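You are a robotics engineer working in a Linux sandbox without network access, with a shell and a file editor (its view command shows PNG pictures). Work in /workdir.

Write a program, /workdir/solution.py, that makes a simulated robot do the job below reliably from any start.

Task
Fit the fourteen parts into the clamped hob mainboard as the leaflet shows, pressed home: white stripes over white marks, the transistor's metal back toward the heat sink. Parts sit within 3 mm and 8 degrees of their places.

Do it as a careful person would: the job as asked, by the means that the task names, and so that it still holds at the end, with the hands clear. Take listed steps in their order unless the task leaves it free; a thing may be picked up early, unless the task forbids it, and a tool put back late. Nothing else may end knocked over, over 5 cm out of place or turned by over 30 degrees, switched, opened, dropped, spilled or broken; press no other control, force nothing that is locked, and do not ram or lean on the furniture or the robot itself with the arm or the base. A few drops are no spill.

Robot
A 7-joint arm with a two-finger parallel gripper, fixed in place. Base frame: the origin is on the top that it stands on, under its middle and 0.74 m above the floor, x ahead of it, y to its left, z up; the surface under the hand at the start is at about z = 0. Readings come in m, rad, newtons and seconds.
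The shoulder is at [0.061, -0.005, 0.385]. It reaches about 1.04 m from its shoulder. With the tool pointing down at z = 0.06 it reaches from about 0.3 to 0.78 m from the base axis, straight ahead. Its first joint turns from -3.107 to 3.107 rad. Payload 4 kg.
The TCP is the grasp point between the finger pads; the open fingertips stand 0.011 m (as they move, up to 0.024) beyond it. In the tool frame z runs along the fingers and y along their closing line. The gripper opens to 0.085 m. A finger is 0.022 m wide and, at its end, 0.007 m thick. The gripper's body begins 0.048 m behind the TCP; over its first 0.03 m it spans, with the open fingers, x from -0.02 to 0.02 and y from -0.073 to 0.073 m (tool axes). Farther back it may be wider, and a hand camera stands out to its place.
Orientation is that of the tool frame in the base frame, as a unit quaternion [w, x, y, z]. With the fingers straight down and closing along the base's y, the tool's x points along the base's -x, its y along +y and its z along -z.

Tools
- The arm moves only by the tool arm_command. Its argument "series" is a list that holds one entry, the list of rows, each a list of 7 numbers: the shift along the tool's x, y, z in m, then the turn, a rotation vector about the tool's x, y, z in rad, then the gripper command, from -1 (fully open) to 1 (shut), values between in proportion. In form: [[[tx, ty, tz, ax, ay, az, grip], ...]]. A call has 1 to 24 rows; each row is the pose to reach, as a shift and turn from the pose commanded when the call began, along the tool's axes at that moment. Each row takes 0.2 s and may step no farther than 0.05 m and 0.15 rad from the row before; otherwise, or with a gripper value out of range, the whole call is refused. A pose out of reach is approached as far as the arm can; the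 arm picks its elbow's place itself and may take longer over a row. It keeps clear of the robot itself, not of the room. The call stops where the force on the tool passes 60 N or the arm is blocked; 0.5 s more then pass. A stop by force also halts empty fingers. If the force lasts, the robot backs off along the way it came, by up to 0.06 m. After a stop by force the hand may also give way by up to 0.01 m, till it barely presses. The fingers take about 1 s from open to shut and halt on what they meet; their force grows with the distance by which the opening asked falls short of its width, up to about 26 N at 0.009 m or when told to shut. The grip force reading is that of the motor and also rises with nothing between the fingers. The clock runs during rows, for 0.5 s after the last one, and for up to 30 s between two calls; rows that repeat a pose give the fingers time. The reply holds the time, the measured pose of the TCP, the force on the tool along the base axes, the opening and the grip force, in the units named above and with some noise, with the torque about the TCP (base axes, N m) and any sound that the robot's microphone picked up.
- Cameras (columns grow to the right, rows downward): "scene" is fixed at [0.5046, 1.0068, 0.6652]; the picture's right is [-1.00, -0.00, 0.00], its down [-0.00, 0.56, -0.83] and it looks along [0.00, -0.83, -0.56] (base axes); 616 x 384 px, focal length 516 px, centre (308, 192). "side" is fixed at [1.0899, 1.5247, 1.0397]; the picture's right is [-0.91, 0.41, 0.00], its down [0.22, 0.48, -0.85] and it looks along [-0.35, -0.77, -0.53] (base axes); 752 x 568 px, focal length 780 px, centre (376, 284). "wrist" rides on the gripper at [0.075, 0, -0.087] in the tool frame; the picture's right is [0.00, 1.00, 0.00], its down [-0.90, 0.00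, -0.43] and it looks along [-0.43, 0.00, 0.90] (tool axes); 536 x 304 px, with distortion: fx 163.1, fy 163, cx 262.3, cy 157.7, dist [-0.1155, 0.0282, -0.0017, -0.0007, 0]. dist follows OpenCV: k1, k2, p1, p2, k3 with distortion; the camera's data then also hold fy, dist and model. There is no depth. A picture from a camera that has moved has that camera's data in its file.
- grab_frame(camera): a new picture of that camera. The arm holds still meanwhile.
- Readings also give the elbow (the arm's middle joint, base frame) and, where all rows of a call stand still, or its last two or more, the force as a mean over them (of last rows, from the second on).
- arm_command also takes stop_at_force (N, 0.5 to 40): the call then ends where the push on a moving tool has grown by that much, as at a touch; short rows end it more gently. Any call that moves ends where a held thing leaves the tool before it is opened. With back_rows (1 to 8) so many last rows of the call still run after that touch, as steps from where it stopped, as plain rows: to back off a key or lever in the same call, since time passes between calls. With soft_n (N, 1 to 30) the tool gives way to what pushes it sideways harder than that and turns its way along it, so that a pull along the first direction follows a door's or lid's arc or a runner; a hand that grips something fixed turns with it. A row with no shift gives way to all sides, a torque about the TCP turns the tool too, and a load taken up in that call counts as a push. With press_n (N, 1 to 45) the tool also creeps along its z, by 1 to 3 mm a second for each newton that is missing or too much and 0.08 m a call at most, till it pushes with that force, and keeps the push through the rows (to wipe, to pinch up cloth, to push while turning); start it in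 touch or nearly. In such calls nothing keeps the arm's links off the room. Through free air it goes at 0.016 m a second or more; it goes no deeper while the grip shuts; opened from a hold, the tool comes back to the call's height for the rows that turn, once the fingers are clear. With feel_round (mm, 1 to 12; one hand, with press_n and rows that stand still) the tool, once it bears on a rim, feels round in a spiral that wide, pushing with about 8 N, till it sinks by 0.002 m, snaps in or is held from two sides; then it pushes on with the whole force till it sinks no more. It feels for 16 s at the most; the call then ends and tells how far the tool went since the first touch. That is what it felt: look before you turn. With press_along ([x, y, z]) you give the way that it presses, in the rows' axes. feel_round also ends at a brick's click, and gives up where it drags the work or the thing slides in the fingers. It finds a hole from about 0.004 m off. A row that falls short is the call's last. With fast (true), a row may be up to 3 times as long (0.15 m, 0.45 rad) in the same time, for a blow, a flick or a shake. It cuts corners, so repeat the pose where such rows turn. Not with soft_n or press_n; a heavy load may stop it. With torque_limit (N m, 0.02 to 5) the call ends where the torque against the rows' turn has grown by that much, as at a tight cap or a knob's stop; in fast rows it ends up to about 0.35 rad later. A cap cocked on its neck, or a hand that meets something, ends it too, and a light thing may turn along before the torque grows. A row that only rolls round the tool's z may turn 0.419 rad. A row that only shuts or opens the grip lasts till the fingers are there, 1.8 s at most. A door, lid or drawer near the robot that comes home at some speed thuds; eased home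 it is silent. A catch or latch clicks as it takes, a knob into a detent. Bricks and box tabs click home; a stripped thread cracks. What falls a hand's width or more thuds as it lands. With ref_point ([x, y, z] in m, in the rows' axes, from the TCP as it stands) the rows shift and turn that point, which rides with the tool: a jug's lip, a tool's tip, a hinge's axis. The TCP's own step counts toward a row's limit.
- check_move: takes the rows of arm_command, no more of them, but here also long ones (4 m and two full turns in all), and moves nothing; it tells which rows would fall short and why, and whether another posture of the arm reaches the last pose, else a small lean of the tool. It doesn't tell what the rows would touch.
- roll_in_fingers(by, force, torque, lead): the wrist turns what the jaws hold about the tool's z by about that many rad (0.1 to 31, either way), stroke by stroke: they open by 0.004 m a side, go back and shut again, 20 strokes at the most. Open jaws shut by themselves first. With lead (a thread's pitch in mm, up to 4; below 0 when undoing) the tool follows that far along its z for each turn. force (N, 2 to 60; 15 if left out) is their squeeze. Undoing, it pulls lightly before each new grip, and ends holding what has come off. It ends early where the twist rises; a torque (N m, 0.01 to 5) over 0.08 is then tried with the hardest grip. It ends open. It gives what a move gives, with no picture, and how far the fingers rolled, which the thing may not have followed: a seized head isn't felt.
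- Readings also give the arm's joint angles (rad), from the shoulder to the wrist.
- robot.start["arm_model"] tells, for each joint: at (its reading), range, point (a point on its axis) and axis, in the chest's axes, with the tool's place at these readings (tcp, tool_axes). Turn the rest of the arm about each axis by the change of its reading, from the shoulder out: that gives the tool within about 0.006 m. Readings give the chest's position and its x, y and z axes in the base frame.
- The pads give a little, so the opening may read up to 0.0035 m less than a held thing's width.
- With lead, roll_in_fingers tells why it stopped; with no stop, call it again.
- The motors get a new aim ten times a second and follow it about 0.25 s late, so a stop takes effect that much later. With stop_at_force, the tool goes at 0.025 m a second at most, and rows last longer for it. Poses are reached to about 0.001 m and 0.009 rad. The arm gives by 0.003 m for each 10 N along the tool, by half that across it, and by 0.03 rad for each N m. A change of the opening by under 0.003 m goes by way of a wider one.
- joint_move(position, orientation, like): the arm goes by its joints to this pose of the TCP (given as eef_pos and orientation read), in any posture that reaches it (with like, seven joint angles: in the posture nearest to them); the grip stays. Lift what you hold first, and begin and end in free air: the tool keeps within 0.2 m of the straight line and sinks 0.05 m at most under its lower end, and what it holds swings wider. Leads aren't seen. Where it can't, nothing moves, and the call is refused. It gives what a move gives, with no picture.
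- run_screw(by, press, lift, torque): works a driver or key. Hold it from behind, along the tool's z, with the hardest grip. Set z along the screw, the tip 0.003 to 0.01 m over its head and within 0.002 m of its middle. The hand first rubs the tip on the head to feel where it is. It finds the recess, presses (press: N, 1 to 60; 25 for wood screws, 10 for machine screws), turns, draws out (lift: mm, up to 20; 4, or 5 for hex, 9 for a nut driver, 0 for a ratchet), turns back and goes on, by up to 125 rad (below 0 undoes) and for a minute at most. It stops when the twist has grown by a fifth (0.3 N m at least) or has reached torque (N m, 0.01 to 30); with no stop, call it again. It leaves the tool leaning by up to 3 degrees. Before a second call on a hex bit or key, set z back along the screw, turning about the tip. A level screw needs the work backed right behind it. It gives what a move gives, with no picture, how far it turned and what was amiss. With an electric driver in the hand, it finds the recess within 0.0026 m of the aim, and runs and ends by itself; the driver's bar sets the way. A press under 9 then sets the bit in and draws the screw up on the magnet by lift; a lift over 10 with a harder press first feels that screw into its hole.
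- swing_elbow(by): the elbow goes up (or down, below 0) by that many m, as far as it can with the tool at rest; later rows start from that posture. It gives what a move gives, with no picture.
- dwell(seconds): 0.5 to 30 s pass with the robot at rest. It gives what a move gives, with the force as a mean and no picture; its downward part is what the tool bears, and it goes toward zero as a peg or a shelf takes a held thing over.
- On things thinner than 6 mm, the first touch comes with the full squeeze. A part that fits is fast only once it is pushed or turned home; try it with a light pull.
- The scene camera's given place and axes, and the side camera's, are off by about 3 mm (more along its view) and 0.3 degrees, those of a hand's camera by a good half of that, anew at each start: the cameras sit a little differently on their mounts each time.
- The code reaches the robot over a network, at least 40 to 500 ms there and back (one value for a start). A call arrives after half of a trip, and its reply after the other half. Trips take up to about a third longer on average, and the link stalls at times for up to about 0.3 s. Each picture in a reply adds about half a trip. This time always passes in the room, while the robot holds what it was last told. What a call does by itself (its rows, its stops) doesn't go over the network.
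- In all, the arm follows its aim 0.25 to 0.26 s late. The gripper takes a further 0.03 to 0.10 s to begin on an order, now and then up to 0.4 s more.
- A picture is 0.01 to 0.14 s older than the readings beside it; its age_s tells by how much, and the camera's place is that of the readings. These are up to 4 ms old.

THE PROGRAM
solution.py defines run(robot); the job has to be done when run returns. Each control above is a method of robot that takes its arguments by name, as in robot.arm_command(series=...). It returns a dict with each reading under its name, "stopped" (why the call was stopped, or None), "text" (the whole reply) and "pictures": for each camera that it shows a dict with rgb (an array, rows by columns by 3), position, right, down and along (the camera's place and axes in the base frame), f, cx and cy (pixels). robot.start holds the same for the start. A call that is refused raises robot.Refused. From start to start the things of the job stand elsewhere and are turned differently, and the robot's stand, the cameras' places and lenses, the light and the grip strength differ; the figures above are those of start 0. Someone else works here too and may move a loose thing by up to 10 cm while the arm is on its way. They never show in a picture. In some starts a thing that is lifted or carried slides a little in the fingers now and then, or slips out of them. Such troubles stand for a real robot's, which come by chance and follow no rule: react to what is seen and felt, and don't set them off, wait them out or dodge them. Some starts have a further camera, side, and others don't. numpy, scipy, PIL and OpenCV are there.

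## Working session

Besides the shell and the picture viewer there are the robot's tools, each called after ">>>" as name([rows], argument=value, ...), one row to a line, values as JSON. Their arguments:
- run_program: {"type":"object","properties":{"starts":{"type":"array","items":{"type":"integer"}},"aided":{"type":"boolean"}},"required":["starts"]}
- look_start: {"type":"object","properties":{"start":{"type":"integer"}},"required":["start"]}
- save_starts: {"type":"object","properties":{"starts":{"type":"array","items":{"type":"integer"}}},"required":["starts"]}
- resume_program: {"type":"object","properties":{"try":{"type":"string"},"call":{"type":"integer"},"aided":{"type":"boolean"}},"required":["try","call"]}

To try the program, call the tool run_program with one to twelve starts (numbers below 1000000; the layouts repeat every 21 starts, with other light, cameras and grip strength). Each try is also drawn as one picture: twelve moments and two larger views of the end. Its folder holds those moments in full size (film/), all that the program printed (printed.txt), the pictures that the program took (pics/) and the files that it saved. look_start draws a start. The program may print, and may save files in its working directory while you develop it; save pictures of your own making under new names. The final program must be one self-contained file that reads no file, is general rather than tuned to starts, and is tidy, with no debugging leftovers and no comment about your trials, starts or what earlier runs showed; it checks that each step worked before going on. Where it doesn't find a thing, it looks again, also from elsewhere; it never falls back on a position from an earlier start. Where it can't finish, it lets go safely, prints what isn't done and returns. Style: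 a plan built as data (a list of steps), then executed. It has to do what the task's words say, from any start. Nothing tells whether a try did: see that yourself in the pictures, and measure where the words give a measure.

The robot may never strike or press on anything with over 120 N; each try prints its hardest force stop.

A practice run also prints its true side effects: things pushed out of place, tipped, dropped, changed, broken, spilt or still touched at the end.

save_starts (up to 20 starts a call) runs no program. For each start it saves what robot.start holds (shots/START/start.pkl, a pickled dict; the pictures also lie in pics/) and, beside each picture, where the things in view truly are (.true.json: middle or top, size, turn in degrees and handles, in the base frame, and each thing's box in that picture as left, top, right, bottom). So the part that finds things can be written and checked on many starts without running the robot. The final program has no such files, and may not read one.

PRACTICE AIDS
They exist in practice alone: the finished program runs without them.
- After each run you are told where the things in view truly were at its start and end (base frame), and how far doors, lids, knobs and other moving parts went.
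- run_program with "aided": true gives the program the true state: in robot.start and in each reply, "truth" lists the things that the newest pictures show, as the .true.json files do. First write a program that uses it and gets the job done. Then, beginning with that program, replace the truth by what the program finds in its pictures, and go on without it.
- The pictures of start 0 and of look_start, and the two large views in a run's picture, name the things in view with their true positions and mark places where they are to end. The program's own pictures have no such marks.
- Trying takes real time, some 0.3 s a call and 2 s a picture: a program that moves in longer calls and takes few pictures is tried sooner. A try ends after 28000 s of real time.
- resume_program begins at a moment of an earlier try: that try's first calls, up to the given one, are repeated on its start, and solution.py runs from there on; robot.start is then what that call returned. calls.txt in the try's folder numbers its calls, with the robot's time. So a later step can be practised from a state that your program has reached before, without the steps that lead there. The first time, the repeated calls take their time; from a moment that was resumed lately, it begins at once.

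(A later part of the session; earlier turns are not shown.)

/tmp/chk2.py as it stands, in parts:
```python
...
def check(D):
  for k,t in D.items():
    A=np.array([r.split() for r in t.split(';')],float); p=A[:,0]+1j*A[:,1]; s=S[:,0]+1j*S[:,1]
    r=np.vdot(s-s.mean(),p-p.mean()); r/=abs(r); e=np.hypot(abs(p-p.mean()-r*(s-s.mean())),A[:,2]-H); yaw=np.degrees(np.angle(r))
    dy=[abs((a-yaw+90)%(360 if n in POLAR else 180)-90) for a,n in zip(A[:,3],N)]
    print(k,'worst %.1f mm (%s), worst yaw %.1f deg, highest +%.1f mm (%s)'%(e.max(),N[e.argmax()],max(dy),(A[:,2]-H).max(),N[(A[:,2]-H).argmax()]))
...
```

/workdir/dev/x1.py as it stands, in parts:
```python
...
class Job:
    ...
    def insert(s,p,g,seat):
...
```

>>> run_program(starts=[181,182,183,184,185,186,187,188,189,190])

```text
start 181: the program ran to its end; ended at 1798 s after 802 calls; force stops 0; side effects: none; picture: runs/040_start181/film.png
truly, at the start (base frame, m): heat sink middle [0.386, 0.126, 0.019], turned 75.0 degrees; power transistor middle [0.689, 0.226, 0.022], turned -135.0 degrees; rectifier module middle [0.25, -0.108, 0.021], turned -163.0 degrees; ring choke middle [0.748, 0.251, 0.008], turned -90.0 degrees; black film capacitor middle [0.541, -0.083, 0.009], turned -153.0 degrees; control card middle [0.246, -0.161, 0.025], turned -163.0 degrees; grey film capacitor middle [0.498, 0.273, 0.01], turned -28.0 degrees; small transformer middle [0.619, -0.041, 0.014], turned 122.0 degrees; ceramic fuse middle [0.416, -0.061, 0.023], turned -119.0 degrees; yellow film capacitor middle [0.691, 0.031, 0.007], turned -138.0 degrees; white relay middle [0.359, -0.232, 0.008], turned 101.0 degrees; blue can capacitor middle [0.414, -0.196, 0.007], turned 67.0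 degrees; purple can capacitor middle [0.713, 0.072, 0.006], turned -152.0 degrees; buzzer middle [0.138, -0.187, 0.008], turned 110.0 degrees
truly, at the end (base frame, m): heat sink middle [0.537, 0.008, 0.033], turned 45.0 degrees; power transistor middle [0.542, 0.041, 0.028], turned -135.0 degrees; rectifier module middle [0.51, 0.008, 0.027], turned -135.0 degrees; ring choke middle [0.481, -0.048, 0.036], turned 45.0 degrees; black film capacitor middle [0.441, -0.088, 0.031], turned 45.0 degrees; control card middle [0.505, 0.044, 0.031], turned -135.0 degrees; grey film capacitor middle [0.454, -0.015, 0.032], turned 45.0 degrees; small transformer middle [0.413, -0.056, 0.028], turned 45.0 degrees; ceramic fuse middle [0.498, 0.088, 0.027], turned 45.0 degrees; yellow film capacitor middle [0.463, 0.053, 0.028], turned -135.0 degrees; white relay middle [0.436, 0.026, 0.025], turned -135.0 degrees; blue can capacitor middle [0.413, 0.003, 0.03], turned -135.0 degrees; purple can capacitor middle [0.393, -0.017, 0.028], turned -135.0 degrees; buzzer middle [0.373, -0.037, 0.025], turned -135.0 degrees; pink parts block middle [0.245, -0.109, 0.012], turned -163.0 degrees; pink parts block middle [0.643, 0.182, 0.007], turned -135.0 degrees
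ring choke: it slipped out of the fingers; trying again
transformer: it slipped out of the fingers; trying again
transformer: it is not to be seen; trying again
transformer: it is not to be seen; trying again
transformer: it is not to be seen; trying again
All fourteen parts are fitted.

start 182: the program ran to its end; ended at 1769 s after 713 calls; force stops 0; side effects: none; picture: runs/040_start182/film.png
truly, at the start (base frame, m): heat sink middle [0.449, -0.476, 0.019], turned 58.0 degrees; power transistor middle [0.476, -0.288, 0.022], turned 176.0 degrees; rectifier module middle [-0.094, -0.213, 0.021], turned 179.0 degrees; ring choke middle [0.361, -0.122, 0.008], turned -15.0 degrees; black film capacitor middle [-0.199, -0.435, 0.009], turned -171.0 degrees; control card middle [-0.114, -0.263, 0.025], turned 179.0 degrees; grey film capacitor middle [0.604, -0.225, 0.01], turned 5.0 degrees; small transformer middle [0.173, -0.372, 0.014], turned -133.0 degrees; yellow film capacitor middle [0.277, -0.161, 0.007], turned -147.0 degrees; white relay middle [0.118, -0.389, 0.008], turned 176.0 degrees; blue can capacitor middle [0.02, -0.367, 0.007], turned 22.0 degrees; purple can capacitor middle [0.467, -0.132, 0.006], turned 179.0 degrees; buzzer middle [0.004, -0.338, 0.01], turned -35.0 degrees; leaflet middle [0.171, -0.549, 0.133], turned 179.0 degrees; pink parts block middle [0.414, -0.284, 0.007], turned 176.0 degrees
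truly, at the end (base frame, m): heat sink middle [0.236, -0.324, 0.033], turned 0.0 degrees; power transistor middle [0.262, -0.305, 0.028], turned 180.0 degrees; rectifier module middle [0.216, -0.305, 0.027], turned 180.0 degrees; ring choke middle [0.156, -0.324, 0.035], turned 180.0 degrees; black film capacitor middle [0.1, -0.324, 0.031], turned 0.0 degrees; control card middle [0.238, -0.276, 0.031], turned 180.0 degrees; grey film capacitor middle [0.16, -0.282, 0.033], turned 0.0 degrees; small transformer middle [0.102, -0.282, 0.028], turned 180.0 degrees; ceramic fuse middle [0.263, -0.24, 0.027], turned 0.0 degrees; yellow film capacitor middle [0.214, -0.24, 0.028], turned 180.0 degrees; white relay middle [0.176, -0.24, 0.025], turned 180.0 degrees; blue can capacitor middle [0.144, -0.24, 0.03], turned 180.0 degrees; purple can capacitor middle [0.116, -0.24, 0.028], turned 180.0 degrees; buzzer middle [0.087, -0.24, 0.024], turned 180.0 degrees; leaflet middle [0.171, -0.549, 0.133], turned 179.0 degrees; pink parts block middle [-0.099, -0.215, 0.012], turned 179.0 degrees
All fourteen parts are fitted.

start 183: the program ran to its end; ended at 1734 s after 797 calls; force stops 0; side effects: none; picture: runs/040_start183/film.png
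truly, at the start (base frame, m): heat sink middle [0.345, -0.197, 0.019], turned 38.0 degrees; power transistor middle [0.447, -0.327, 0.022], turned 180.0 degrees; rectifier module middle [-0.12, -0.278, 0.021], turned 176.0 degrees; ring choke middle [0.464, -0.078, 0.008], turned 128.0 degrees; black film capacitor middle [0.014, -0.43, 0.009], turned 177.0 degrees; control card middle [-0.143, -0.327, 0.025], turned 176.0 degrees; grey film capacitor middle [0.234, -0.234, 0.01], turned -4.0 degrees; small transformer middle [0.362, -0.447, 0.014], turned -108.0 degrees; ceramic fuse middle [-0.105, -0.429, 0.003], turned -80.0 degrees; yellow film capacitor middle [0.47, -0.418, 0.014], turned 119.0 degrees; white relay middle [-0.036, -0.389, 0.008], turned 81.0 degrees; blue can capacitor middle [0.167, -0.214, 0.007], turned -57.0 degrees; purple can capacitor middle [0.552, -0.372, 0.006], turned 15.0 degrees; buzzer middle [-0.109, -0.523, 0.01], turned 116.0 degrees; pink parts block middle [0.385, -0.327, 0.007], turned 180.0 degrees
truly, at the end (base frame, m): heat sink middle [0.185, -0.374, 0.034], turned 180.0 degrees; power transistor middle [0.212, -0.355, 0.028], turned 180.0 degrees; rectifier module middle [0.165, -0.355, 0.028], turned 180.0 degrees; ring choke middle [0.106, -0.374, 0.036], turned 180.0 degrees; black film capacitor middle [0.05, -0.374, 0.031], turned 180.0 degrees; control card middle [0.188, -0.326, 0.031], turned 180.0 degrees; grey film capacitor middle [0.11, -0.332, 0.032], turned 180.0 degrees; small transformer middle [0.052, -0.332, 0.028], turned 180.0 degrees; ceramic fuse middle [0.21, -0.29, 0.027], turned 0.0 degrees; yellow film capacitor middle [0.164, -0.29, 0.028], turned 0.0 degrees; white relay middle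 [0.126, -0.29, 0.026], turned 0.0 degrees; blue can capacitor middle [0.094, -0.29, 0.03], turned -180.0 degrees; purple can capacitor middle [0.066, -0.29, 0.028], turned -180.0 degrees; buzzer middle [0.037, -0.29, 0.025], turned 180.0 degrees; pink parts block middle [-0.125, -0.278, 0.012], turned 176.0 degrees; pink parts block middle [0.385, -0.327, 0.007], turned 180.0 degrees
buzzer: it did not snap home; trying again
buzzer: the pins do not find their holes; trying again
All fourteen parts are fitted.

start 184: the program ran to its end; ended at 2156 s after 945 calls; force stops 0; side effects: none; picture: runs/040_start184/film.png
truly, at the start (base frame, m): heat sink middle [0.468, 0.488, 0.019], turned 88.0 degrees; power transistor middle [0.644, 0.389, 0.022], turned -131.0 degrees; rectifier module middle [0.241, -0.013, 0.021], turned -134.0 degrees; ring choke middle [0.488, 0.289, 0.008], turned 56.0 degrees; black film capacitor middle [0.133, -0.215, 0.009], turned -108.0 degrees; control card middle [0.263, -0.062, 0.025], turned -134.0 degrees; grey film capacitor middle [0.755, 0.19, 0.01], turned 159.0 degrees; small transformer middle [0.521, 0.416, 0.014], turned -4.0 degrees; ceramic fuse middle [0.314, -0.034, 0.017], turned -106.0 degrees; yellow film capacitor middle [0.312, 0.361, 0.007], turned 153.0 degrees; white relay middle [0.206, -0.14, 0.008], turned 132.0 degrees; blue can capacitor middle [0.333, -0.084, 0.007], turned -88.0 degrees; purple can capacitor middle [0.361, 0.232, 0.006], turned -166.0 degrees; buzzer middle [0.47, 0.066, 0.01], turned -18.0 degrees; pink parts block middle [0.603, 0.343, 0.007], turned -131.0 degrees; leaflet middle [0.598, -0.009, 0.133], turned -134.0 degrees
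truly, at the end (base frame, m): heat sink middle [0.467, 0.15, 0.033], turned -135.0 degrees; power transistor middle [0.471, 0.182, 0.028], turned -135.0 degrees; rectifier module middle [0.439, 0.149, 0.027], turned -135.0 degrees; ring choke middle [0.41, 0.094, 0.036], turned 45.0 degrees; black film capacitor middle [0.371, 0.054, 0.032], turned 45.0 degrees; control card middle [0.434, 0.186, 0.031], turned -135.0 degrees; grey film capacitor middle [0.383, 0.126, 0.033], turned 45.0 degrees; small transformer middle [0.342, 0.085, 0.028], turned -135.0 degrees; ceramic fuse middle [0.426, 0.228, 0.027], turned -135.0 degrees; yellow film capacitor middle [0.392, 0.194, 0.029], turned -135.0 degrees; white relay middle [0.365, 0.167, 0.025], turned 45.0 degrees; blue can capacitor middle [0.342, 0.144, 0.03], turned -135.0 degrees; purple can capacitor middle [0.322, 0.124, 0.027], turned -135.0 degrees; buzzer middle [0.302, 0.104, 0.024], turned 45.0 degrees; pink parts block middle [0.237, -0.017, 0.012], turned -134.0 degrees; leaflet middle [0.598, -0.009, 0.133], turned -134.0 degrees
rectifier: it has been moved; trying again
relay: the pins do not find their holes; trying again
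relay: the pins do not find their holes; trying again
fuse: it is not where it seemed to be; trying again
fuse: it is not where it seemed to be; trying again
fuse: it is not where it seemed to be; trying again
fuse: it is not to be seen; trying again
All fourteen parts are fitted.

start 185: the program ran to its end; ended at 1689 s after 770 calls; force stops 0; side effects: none; picture: runs/040_start185/film.png
truly, at the start (base frame, m): heat sink middle [0.385, -0.503, 0.019], turned -90.0 degrees; power transistor middle [0.397, -0.327, 0.022], turned 180.0 degrees; rectifier module middle [-0.188, -0.324, 0.021], turned 179.0 degrees; ring choke middle [0.182, -0.22, 0.008], turned 131.0 degrees; black film capacitor middle [-0.031, -0.46, 0.009], turned 57.0 degrees; control card middle [-0.209, -0.373, 0.025], turned 179.0 degrees; grey film capacitor middle [0.14, -0.459, 0.01], turned 141.0 degrees; small transformer middle [0.347, -0.138, 0.014], turned -112.0 degrees; ceramic fuse middle [0.093, -0.207, 0.003], turned 8.0 degrees; yellow film capacitor middle [0.093, -0.448, 0.007], turned -178.0 degrees; white relay middle [-0.072, -0.348, 0.008], turned -37.0 degrees; blue can capacitor middle [-0.218, -0.457, 0.007], turned 44.0 degrees; purple can capacitor middle [0.265, -0.44, 0.006], turned 157.0 degrees; buzzer middle [-0.326, -0.448, 0.01], turned 177.0 degrees; leaflet middle [0.08, -0.588, 0.133], turned 180.0 degrees; pink parts block middle [0.335, -0.327, 0.007], turned 180.0 degrees
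truly, at the end (base frame, m): heat sink middle [0.136, -0.374, 0.033], turned 180.0 degrees; power transistor middle [0.162, -0.355, 0.028], turned 180.0 degrees; rectifier module middle [0.116, -0.355, 0.027], turned 180.0 degrees; ring choke middle [0.056, -0.374, 0.035], turned 0.0 degrees; black film capacitor middle [0.0, -0.374, 0.031], turned 180.0 degrees; control card middle [0.138, -0.326, 0.031], turned 180.0 degrees; grey film capacitor middle [0.06, -0.332, 0.033], turned 0.0 degrees; small transformer middle [0.002, -0.332, 0.028], turned 180.0 degrees; ceramic fuse middle [0.161, -0.29, 0.027], turned 180.0 degrees; yellow film capacitor middle [0.114, -0.29, 0.028], turned 180.0 degrees; white relay middle [0.076, -0.29, 0.025], turned 180.0 degrees; blue can capacitor middle [0.044, -0.29, 0.03], turned 180.0 degrees; purple can capacitor middle [0.016, -0.29, 0.028], turned -180.0 degrees; buzzer middle [-0.013, -0.29, 0.024], turned 0.0 degrees; pink parts block middle [0.335, -0.327, 0.007], turned 180.0 degrees; pink parts block middle [-0.194, -0.323, 0.012], turned 179.0 degrees
heat sink: the pins do not find their holes; trying again
black capacitor: the fingers met something; trying again
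All fourteen parts are fitted.

start 186: the program ran to its end; ended at 1808 s after 730 calls; force stops 0; side effects: none; picture: runs/040_start186/film.png
truly, at the start (base frame, m): heat sink middle [0.653, -0.304, 0.019], turned -163.0 degrees; power transistor middle [0.585, -0.186, 0.022], turned -154.0 degrees; rectifier module middle [0.047, -0.215, 0.021], turned -178.0 degrees; ring choke middle [0.444, -0.141, 0.008], turned -147.0 degrees; black film capacitor middle [-0.168, -0.214, 0.009], turned 129.0 degrees; control card middle [0.029, -0.265, 0.025], turned -178.0 degrees; grey film capacitor middle [0.637, -0.149, 0.01], turned -86.0 degrees; small transformer middle [0.535, -0.469, 0.014], turned 142.0 degrees; ceramic fuse middle [0.262, -0.397, 0.003], turned -76.0 degrees; yellow film capacitor middle [0.387, -0.403, 0.007], turned 79.0 degrees; white relay middle [0.046, -0.413, 0.008], turned -134.0 degrees; blue can capacitor middle [-0.041, -0.419, 0.007], turned -154.0 degrees; purple can capacitor middle [0.518, -0.381, 0.006], turned -51.0 degrees; buzzer middle [-0.063, -0.374, 0.01], turned 19.0 degrees; pink parts block middle [0.529, -0.213, 0.007], turned -154.0 degrees
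truly, at the end (base frame, m): heat sink middle [0.336, -0.324, 0.033], turned 0.0 degrees; power transistor middle [0.362, -0.305, 0.028], turned 180.0 degrees; rectifier module middle [0.316, -0.305, 0.027], turned -180.0 degrees; ring choke middle [0.256, -0.324, 0.035], turned -180.0 degrees; black film capacitor middle [0.2, -0.324, 0.031], turned 0.0 degrees; control card middle [0.338, -0.276, 0.031], turned -180.0 degrees; grey film capacitor middle [0.26, -0.282, 0.032], turned 0.0 degrees; small transformer middle [0.202, -0.282, 0.029], turned 0.0 degrees; ceramic fuse middle [0.363, -0.24, 0.027], turned 180.0 degrees; yellow film capacitor middle [0.314, -0.24, 0.028], turned -180.0 degrees; white relay middle [0.276, -0.24, 0.026], turned 0.0 degrees; blue can capacitor middle [0.244, -0.24, 0.03], turned -180.0 degrees; purple can capacitor middle [0.216, -0.24, 0.028], turned -180.0 degrees; buzzer middle [0.187, -0.24, 0.024], turned 0.0 degrees; pink parts block middle [0.042, -0.215, 0.012], turned -178.0 degrees; pink parts block middle [0.529, -0.213, 0.007], turned -154.0 degrees
yellow capacitor: the fingers met something; trying again
yellow capacitor: the fingers met something; trying again
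All fourteen parts are fitted.

start 187: the program ran to its end; ended at 1930 s after 789 calls; force stops 0; side effects: none; picture: runs/040_start187/film.png
truly, at the start (base frame, m): heat sink middle [0.357, 0.758, 0.019], turned -177.0 degrees; power transistor middle [0.296, 0.688, 0.022], turned -86.0 degrees; rectifier module middle [0.23, 0.124, 0.021], turned -59.0 degrees; ring choke middle [0.165, 0.509, 0.008], turned -109.0 degrees; black film capacitor middle [0.401, 0.299, 0.009], turned 16.0 degrees; control card middle [0.284, 0.133, 0.025], turned -59.0 degrees; grey film capacitor middle [0.208, 0.647, 0.01], turned 174.0 degrees; small transformer middle [0.374, 0.502, 0.011], turned -163.0 degrees; ceramic fuse middle [0.298, 0.377, 0.023], turned -36.0 degrees; yellow film capacitor middle [0.406, 0.401, 0.007], turned -128.0 degrees; white relay middle [0.398, 0.155, 0.008], turned -95.0 degrees; blue can capacitor middle [0.428, 0.268, 0.007], turned -56.0 degrees; purple can capacitor middle [0.411, 0.579, 0.006], turned 130.0 degrees; buzzer middle [0.413, 0.047, 0.01], turned -151.0 degrees; leaflet middle [0.545, 0.382, 0.133], turned -90.0 degrees; pink parts block middle [0.233, 0.12, 0.012], turned -59.0 degrees
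truly, at the end (base frame, m): heat sink middle [0.324, 0.436, 0.033], turned -90.0 degrees; power transistor middle [0.305, 0.462, 0.028], turned -90.0 degrees; rectifier module middle [0.305, 0.416, 0.027], turned -90.0 degrees; ring choke middle [0.324, 0.356, 0.035], turned -90.0 degrees; black film capacitor middle [0.324, 0.3, 0.031], turned 90.0 degrees; control card middle [0.276, 0.438, 0.031], turned -90.0 degrees; grey film capacitor middle [0.282, 0.36, 0.033], turned -90.0 degrees; small transformer middle [0.282, 0.302, 0.028], turned 90.0 degrees; ceramic fuse middle [0.24, 0.464, 0.027], turned -90.0 degrees; yellow film capacitor middle [0.24, 0.414, 0.028], turned 90.0 degrees; white relay middle [0.24, 0.376, 0.026], turned 90.0 degrees; blue can capacitor middle [0.24, 0.344, 0.03], turned -90.0 degrees; purple can capacitor middle [0.24, 0.316, 0.028], turned -90.0 degrees; buzzer middle [0.24, 0.287, 0.024], turned -90.0 degrees; pink parts block middle [0.233, 0.12, 0.012], turned -59.0 degrees; pink parts block middle [0.301, 0.626, 0.007], turned -86.0 degrees
heat sink: it is not where it seemed to be; trying again
grey capacitor: it slipped out of the fingers; trying again
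buzzer: the pins do not find their holes; trying again
All fourteen parts are fitted.

start 188: the program ran to its end; ended at 1562 s after 682 calls; force stops 0; side effects: none; picture: runs/040_start188/film.png
truly, at the start (base frame, m): heat sink middle [0.674, 0.17, 0.019], turned 0.0 degrees; power transistor middle [0.638, 0.336, 0.022], turned -139.0 degrees; rectifier module middle [0.269, -0.071, 0.021], turned -149.0 degrees; ring choke middle [0.361, 0.164, 0.008], turned 52.0 degrees; black film capacitor middle [0.493, -0.053, 0.009], turned -146.0 degrees; control card middle [0.278, -0.124, 0.025], turned -149.0 degrees; grey film capacitor middle [0.671, 0.411, 0.01], turned 65.0 degrees; small transformer middle [0.763, 0.266, 0.014], turned 71.0 degrees; ceramic fuse middle [0.186, -0.2, 0.003], turned 74.0 degrees; yellow film capacitor middle [0.715, 0.366, 0.007], turned -14.0 degrees; white relay middle [0.313, -0.223, 0.008], turned 19.0 degrees; blue can capacitor middle [0.401, -0.168, 0.007], turned -21.0 degrees; purple can capacitor middle [0.409, 0.195, 0.006], turned -19.0 degrees; buzzer middle [0.35, -0.203, 0.01], turned 125.0 degrees; leaflet middle [0.643, -0.112, 0.133], turned -137.0 degrees; pink parts block middle [0.265, -0.073, 0.012], turned -149.0 degrees
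truly, at the end (base frame, m): heat sink middle [0.538, 0.079, 0.033], turned -135.0 degrees; power transistor middle [0.542, 0.111, 0.029], turned -135.0 degrees; rectifier module middle [0.51, 0.079, 0.027], turned -135.0 degrees; ring choke middle [0.481, 0.023, 0.036], turned 45.0 degrees; black film capacitor middle [0.441, -0.017, 0.031], turned 45.0 degrees; control card middle [0.505, 0.114, 0.031], turned -135.0 degrees; grey film capacitor middle [0.454, 0.055, 0.032], turned -135.0 degrees; small transformer middle [0.413, 0.014, 0.028], turned -135.0 degrees; ceramic fuse middle [0.497, 0.158, 0.027], turned 45.0 degrees; yellow film capacitor middle [0.463, 0.123, 0.028], turned -135.0 degrees; white relay middle [0.436, 0.096, 0.025], turned -135.0 degrees; blue can capacitor middle [0.413, 0.074, 0.03], turned -135.0 degrees; purple can capacitor middle [0.393, 0.054, 0.027], turned -135.0 degrees; buzzer middle [0.373, 0.033, 0.024], turned 45.0 degrees; pink parts block middle [0.265, -0.073, 0.012], turned -149.0 degrees; pink parts block middle [0.591, 0.296, 0.007], turned -139.0 degrees
heat sink: the fingers met something; trying again
All fourteen parts are fitted.

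start 189: the program ran to its end; ended at 1538 s after 711 calls; force stops 0; side effects: none; picture: runs/040_start189/film.png
truly, at the start (base frame, m): heat sink middle [0.75, 0.443, 0.019], turned -2.0 degrees; power transistor middle [0.759, 0.297, 0.022], turned -135.0 degrees; rectifier module middle [0.315, -0.071, 0.021], turned -117.0 degrees; ring choke middle [0.38, 0.096, 0.008], turned 129.0 degrees; black film capacitor middle [0.691, 0.064, 0.009], turned -149.0 degrees; control card middle [0.35, -0.112, 0.025], turned -117.0 degrees; grey film capacitor middle [0.552, 0.288, 0.01], turned 153.0 degrees; small transformer middle [0.611, -0.029, 0.014], turned -173.0 degrees; ceramic fuse middle [0.352, -0.276, 0.003], turned 44.0 degrees; yellow film capacitor middle [0.75, 0.113, 0.007], turned 43.0 degrees; white relay middle [0.461, -0.117, 0.008], turned -28.0 degrees; blue can capacitor middle [0.654, -0.007, 0.007], turned 160.0 degrees; purple can capacitor middle [0.642, 0.364, 0.006], turned 105.0 degrees; buzzer middle [0.525, -0.108, 0.01], turned 159.0 degrees; pink parts block middle [0.313, -0.076, 0.012], turned -117.0 degrees; leaflet middle [0.728, -0.115, 0.133], turned -134.0 degrees
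truly, at the end (base frame, m): heat sink middle [0.608, 0.079, 0.033], turned 45.0 degrees; power transistor middle [0.613, 0.111, 0.028], turned -135.0 degrees; rectifier module middle [0.581, 0.079, 0.027], turned -135.0 degrees; ring choke middle [0.552, 0.023, 0.035], turned 45.0 degrees; black film capacitor middle [0.512, -0.017, 0.031], turned -135.0 degrees; control card middle [0.575, 0.114, 0.031], turned -135.0 degrees; grey film capacitor middle [0.525, 0.055, 0.032], turned 45.0 degrees; small transformer middle [0.484, 0.014, 0.028], turned -135.0 degrees; ceramic fuse middle [0.567, 0.157, 0.027], turned 45.0 degrees; yellow film capacitor middle [0.533, 0.123, 0.028], turned 45.0 degrees; white relay middle [0.506, 0.097, 0.025], turned 45.0 degrees; blue can capacitor middle [0.484, 0.074, 0.03], turned -135.0 degrees; purple can capacitor middle [0.464, 0.054, 0.029], turned -135.0 degrees; buzzer middle [0.443, 0.033, 0.024], turned -135.0 degrees; pink parts block middle [0.313, -0.075, 0.012], turned -117.0 degrees; pink parts block middle [0.716, 0.253, 0.007], turned -135.0 degrees
All fourteen parts are fitted.

start 190: the program ran to its end; ended at 1665 s after 746 calls; force stops 0; side effects: none; picture: runs/040_start190/film.png
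truly, at the start (base frame, m): heat sink middle [0.689, -0.277, 0.019], turned -113.0 degrees; power transistor middle [0.597, -0.327, 0.022], turned 180.0 degrees; rectifier module middle [0.045, -0.224, 0.021], turned 179.0 degrees; ring choke middle [0.423, -0.259, 0.016], turned 90.0 degrees; black film capacitor middle [0.015, -0.319, 0.009], turned -71.0 degrees; control card middle [0.025, -0.273, 0.025], turned 179.0 degrees; grey film capacitor middle [0.558, -0.474, 0.01], turned 89.0 degrees; small transformer middle [0.328, -0.452, 0.014], turned 31.0 degrees; ceramic fuse middle [0.302, -0.344, 0.023], turned -111.0 degrees; yellow film capacitor middle [0.557, -0.198, 0.007], turned -16.0 degrees; white relay middle [0.075, -0.399, 0.008], turned -172.0 degrees; blue can capacitor middle [0.118, -0.386, 0.007], turned 24.0 degrees; purple can capacitor middle [0.359, -0.121, 0.006], turned -161.0 degrees; buzzer middle [0.14, -0.321, 0.01], turned 143.0 degrees; pink parts block middle [0.535, -0.327, 0.007], turned 180.0 degrees
truly, at the end (base frame, m): heat sink middle [0.336, -0.374, 0.034], turned 0.0 degrees; power transistor middle [0.362, -0.355, 0.028], turned 180.0 degrees; rectifier module middle [0.316, -0.355, 0.027], turned 180.0 degrees; ring choke middle [0.256, -0.374, 0.035], turned 0.0 degrees; black film capacitor middle [0.2, -0.374, 0.032], turned 180.0 degrees; control card middle [0.338, -0.326, 0.031], turned 180.0 degrees; grey film capacitor middle [0.26, -0.332, 0.032], turned 180.0 degrees; small transformer middle [0.202, -0.332, 0.028], turned 180.0 degrees; ceramic fuse middle [0.363, -0.29, 0.027], turned 0.0 degrees; yellow film capacitor middle [0.314, -0.29, 0.028], turned 180.0 degrees; white relay middle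 [0.276, -0.29, 0.026], turned 180.0 degrees; blue can capacitor middle [0.244, -0.29, 0.03], turned 180.0 degrees; purple can capacitor middle [0.216, -0.29, 0.027], turned 180.0 degrees; buzzer middle [0.187, -0.29, 0.025], turned -180.0 degrees; pink parts block middle [0.041, -0.223, 0.012], turned 179.0 degrees; pink parts block middle [0.536, -0.327, 0.007], turned 180.0 degrees
All fourteen parts are fitted.
```

```bash
cd /workdir; cat > /tmp/chk3.py <<'EOF'
import sys; sys.path.insert(0,'/tmp')
from chk2 import check
check({181:"537 8 33 45;542 41 28 -135;510 8 27 -135;481 -48 36 45;441 -88 31 45;505 44 31 -135;454 -15 32 45;413 -56 28 45;498 88 27 45;463 53 28 -135;436 26 25 -135;413 3 30 -135;393 -17 28 -135;373 -37 25 -135",
182:"236 -324 33 0;262 -305 28 180;216 -305 27 180;156 -324 35 180;100 -324 31 0;238 -276 31 180;160 -282 33 0;102 -282 28 180;263 -240 27 0;214 -240 28 180;176 -240 25 180;144 -240 30 180;116 -240 28 180;87 -240 24 180",
183:"185 -374 34 180;212 -355 28 180;165 -355 28 180;106 -374 36 180;50 -374 31 180;188 -326 31 180;110 -332 32 180;52 -332 28 180;210 -290 27 0;164 -290 28 0;126 -290 26 0;94 -290 30 -180;66 -290 28 -180;37 -290 25 180",
184:"467 150 33 -135;471 182 28 -135;439 149 27 -135;410 94 36 45;371 54 32 45;434 186 31 -135;383 126 33 45;342 85 28 -135;426 228 27 -135;392 194 29 -135;365 167 25 45;342 144 30 -135;322 124 27 -135;302 104 24 45",
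185:"136 -374 33 180;162 -355 28 180;116 -355 27 180;56 -374 35 0;0 -374 31 180;138 -326 31 180;60 -332 33 0;2 -332 28 180;161 -290 27 180;114 -290 28 180;76 -290 25 180;44 -290 30 180;16 -290 28 -180;-13 -290 24 0",
186:"336 -324 33 0;362 -305 28 180;316 -305 27 -180;256 -324 35 -180;200 -324 31 0;338 -276 31 -180;260 -282 32 0;202 -282 29 0;363 -240 27 180;314 -240 28 -180;276 -240 26 0;244 -240 30 -180;216 -240 28 -180;187 -240 24 0",
187:"324 436 33 -90;305 462 28 -90;305 416 27 -90;324 356 35 -90;324 300 31 90;276 438 31 -90;282 360 33 -90;282 302 28 90;240 464 27 -90;240 414 28 90;240 376 26 90;240 344 30 -90;240 316 28 -90;240 287 24 -90",
188:"538 79 33 -135;542 111 29 -135;510 79 27 -135;481 23 36 45;441 -17 31 45;505 114 31 -135;454 55 32 -135;413 14 28 -135;497 158 27 45;463 123 28 -135;436 96 25 -135;413 74 30 -135;393 54 27 -135;373 33 24 45",
189:"608 79 33 45;613 111 28 -135;581 79 27 -135;552 23 35 45;512 -17 31 -135;575 114 31 -135;525 55 32 45;484 14 28 -135;567 157 27 45;533 123 28 45;506 97 25 45;484 74 30 -135;464 54 29 -135;443 33 24 -135",
190:"336 -374 34 0;362 -355 28 180;316 -355 27 180;256 -374 35 0;200 -374 32 180;338 -326 31 180;260 -332 32 180;202 -332 28 180;363 -290 27 0;314 -290 28 180;276 -290 26 180;244 -290 30 180;216 -290 27 180;187 -290 25 -180"})
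EOF
python /tmp/chk3.py; md5sum solution.py old/final_039.py runs/040_start190/solution.py runs/039_start170/solution.py
cat runs/039_*/printed.txt runs/040_*/printed.txt | sed 's/^[^:]*: //' | sort | uniq -c | sort -rn; grep -l slipped runs/039_*/printed.txt runs/040_*/printed.txt
echo; grep -n '#\|"""' solution.py | grep -i 'start [0-9]\|trial\|earlier\|run [0-9]\|debug\|tried\|todo'; sed -n 1,25p solution.py; grep -n "print(\|truth\|open(" solution.py
```

```text
181 worst 1.9 mm (fuse), worst yaw 0.1 deg, highest +1.0 mm (choke)
182 worst 1.0 mm (grey), worst yaw 0.0 deg, highest +1.0 mm (grey)
183 worst 1.7 mm (fuse), worst yaw 0.0 deg, highest +1.0 mm (sink)
184 worst 1.1 mm (choke), worst yaw 0.1 deg, highest +1.0 mm (choke)
185 worst 1.0 mm (grey), worst yaw 0.0 deg, highest +1.0 mm (grey)
186 worst 1.5 mm (trafo), worst yaw 0.0 deg, highest +1.5 mm (trafo)
187 worst 1.8 mm (fuse), worst yaw 0.1 deg, highest +1.0 mm (grey)
188 worst 1.6 mm (trans), worst yaw 0.1 deg, highest +1.5 mm (trans)
189 worst 1.5 mm (purple), worst yaw 0.0 deg, highest +1.5 mm (purple)
190 worst 1.0 mm (buzzer), worst yaw 0.0 deg, highest +1.0 mm (sink)
536d5721cbd58b7ac0cd4d5953f2b337  solution.py
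536d5721cbd58b7ac0cd4d5953f2b337  old/final_039.py
536d5721cbd58b7ac0cd4d5953f2b337  runs/040_start190/solution.py
536d5721cbd58b7ac0cd4d5953f2b337  runs/039_start170/solution.py
     21 All fourteen parts are fitted.
      9 the fingers met something; trying again
      9 it is not where it seemed to be; trying again
      8 it slipped out of the fingers; trying again
      7 the pins do not find their holes; trying again
      4 the fingers did not shut on it as they should; trying again
      4 it is not to be seen; trying again
      2 it has been moved; trying again
      2 it did not snap home; trying again
      1 the arm finds no way there; trying again
runs/039_start170/printed.txt
runs/039_start171/printed.txt
runs/039_start177/printed.txt
runs/040_start181/printed.txt
runs/040_start187/printed.txt

1549:        """A grip like one that has failed is tried last."""
"""Fits the fourteen parts into the clamped hob mainboard, in the leaflet's order.

The hand camera finds the board, what stands round it and the parts, by matching models of them to its pictures.
A part is looked at from close by, laid down anew until it can be gripped for its seat, felt into its holes and
pressed until it is heard to snap home. The plan is the list of steps in run(), at the end of this file.
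"""
import collections
import functools
import itertools
from dataclasses import dataclass, replace

import cv2
import numpy as np
from scipy.optimize import least_squares
from scipy.spatial import ConvexHull
from scipy.spatial.transform import Rotation

MM = 0.001
DEG = np.pi / 180
X, Y, Z = np.eye(3)


# ---------------------------------------------------------------- geometry

def unit(v):
2286:                print(f'{part.name}: {trouble}; trying again')
2309:            print(f'Not done: {trouble}')
2314:    print('Not fitted: ' + ', '.join(missing) if missing else 'All fourteen parts are fitted.')
```

View /workdir/runs/040_start184/film.png

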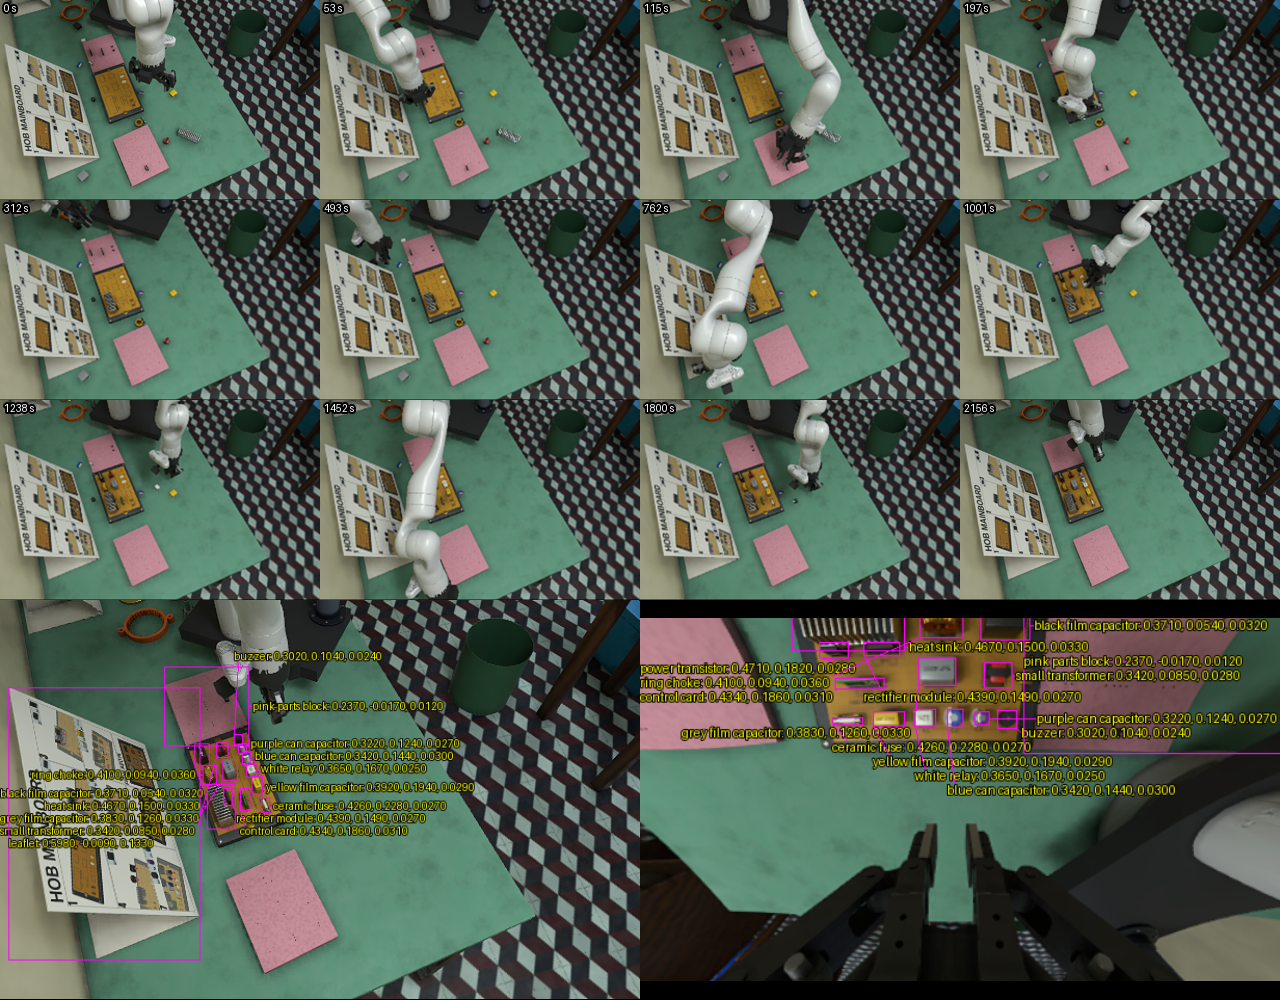

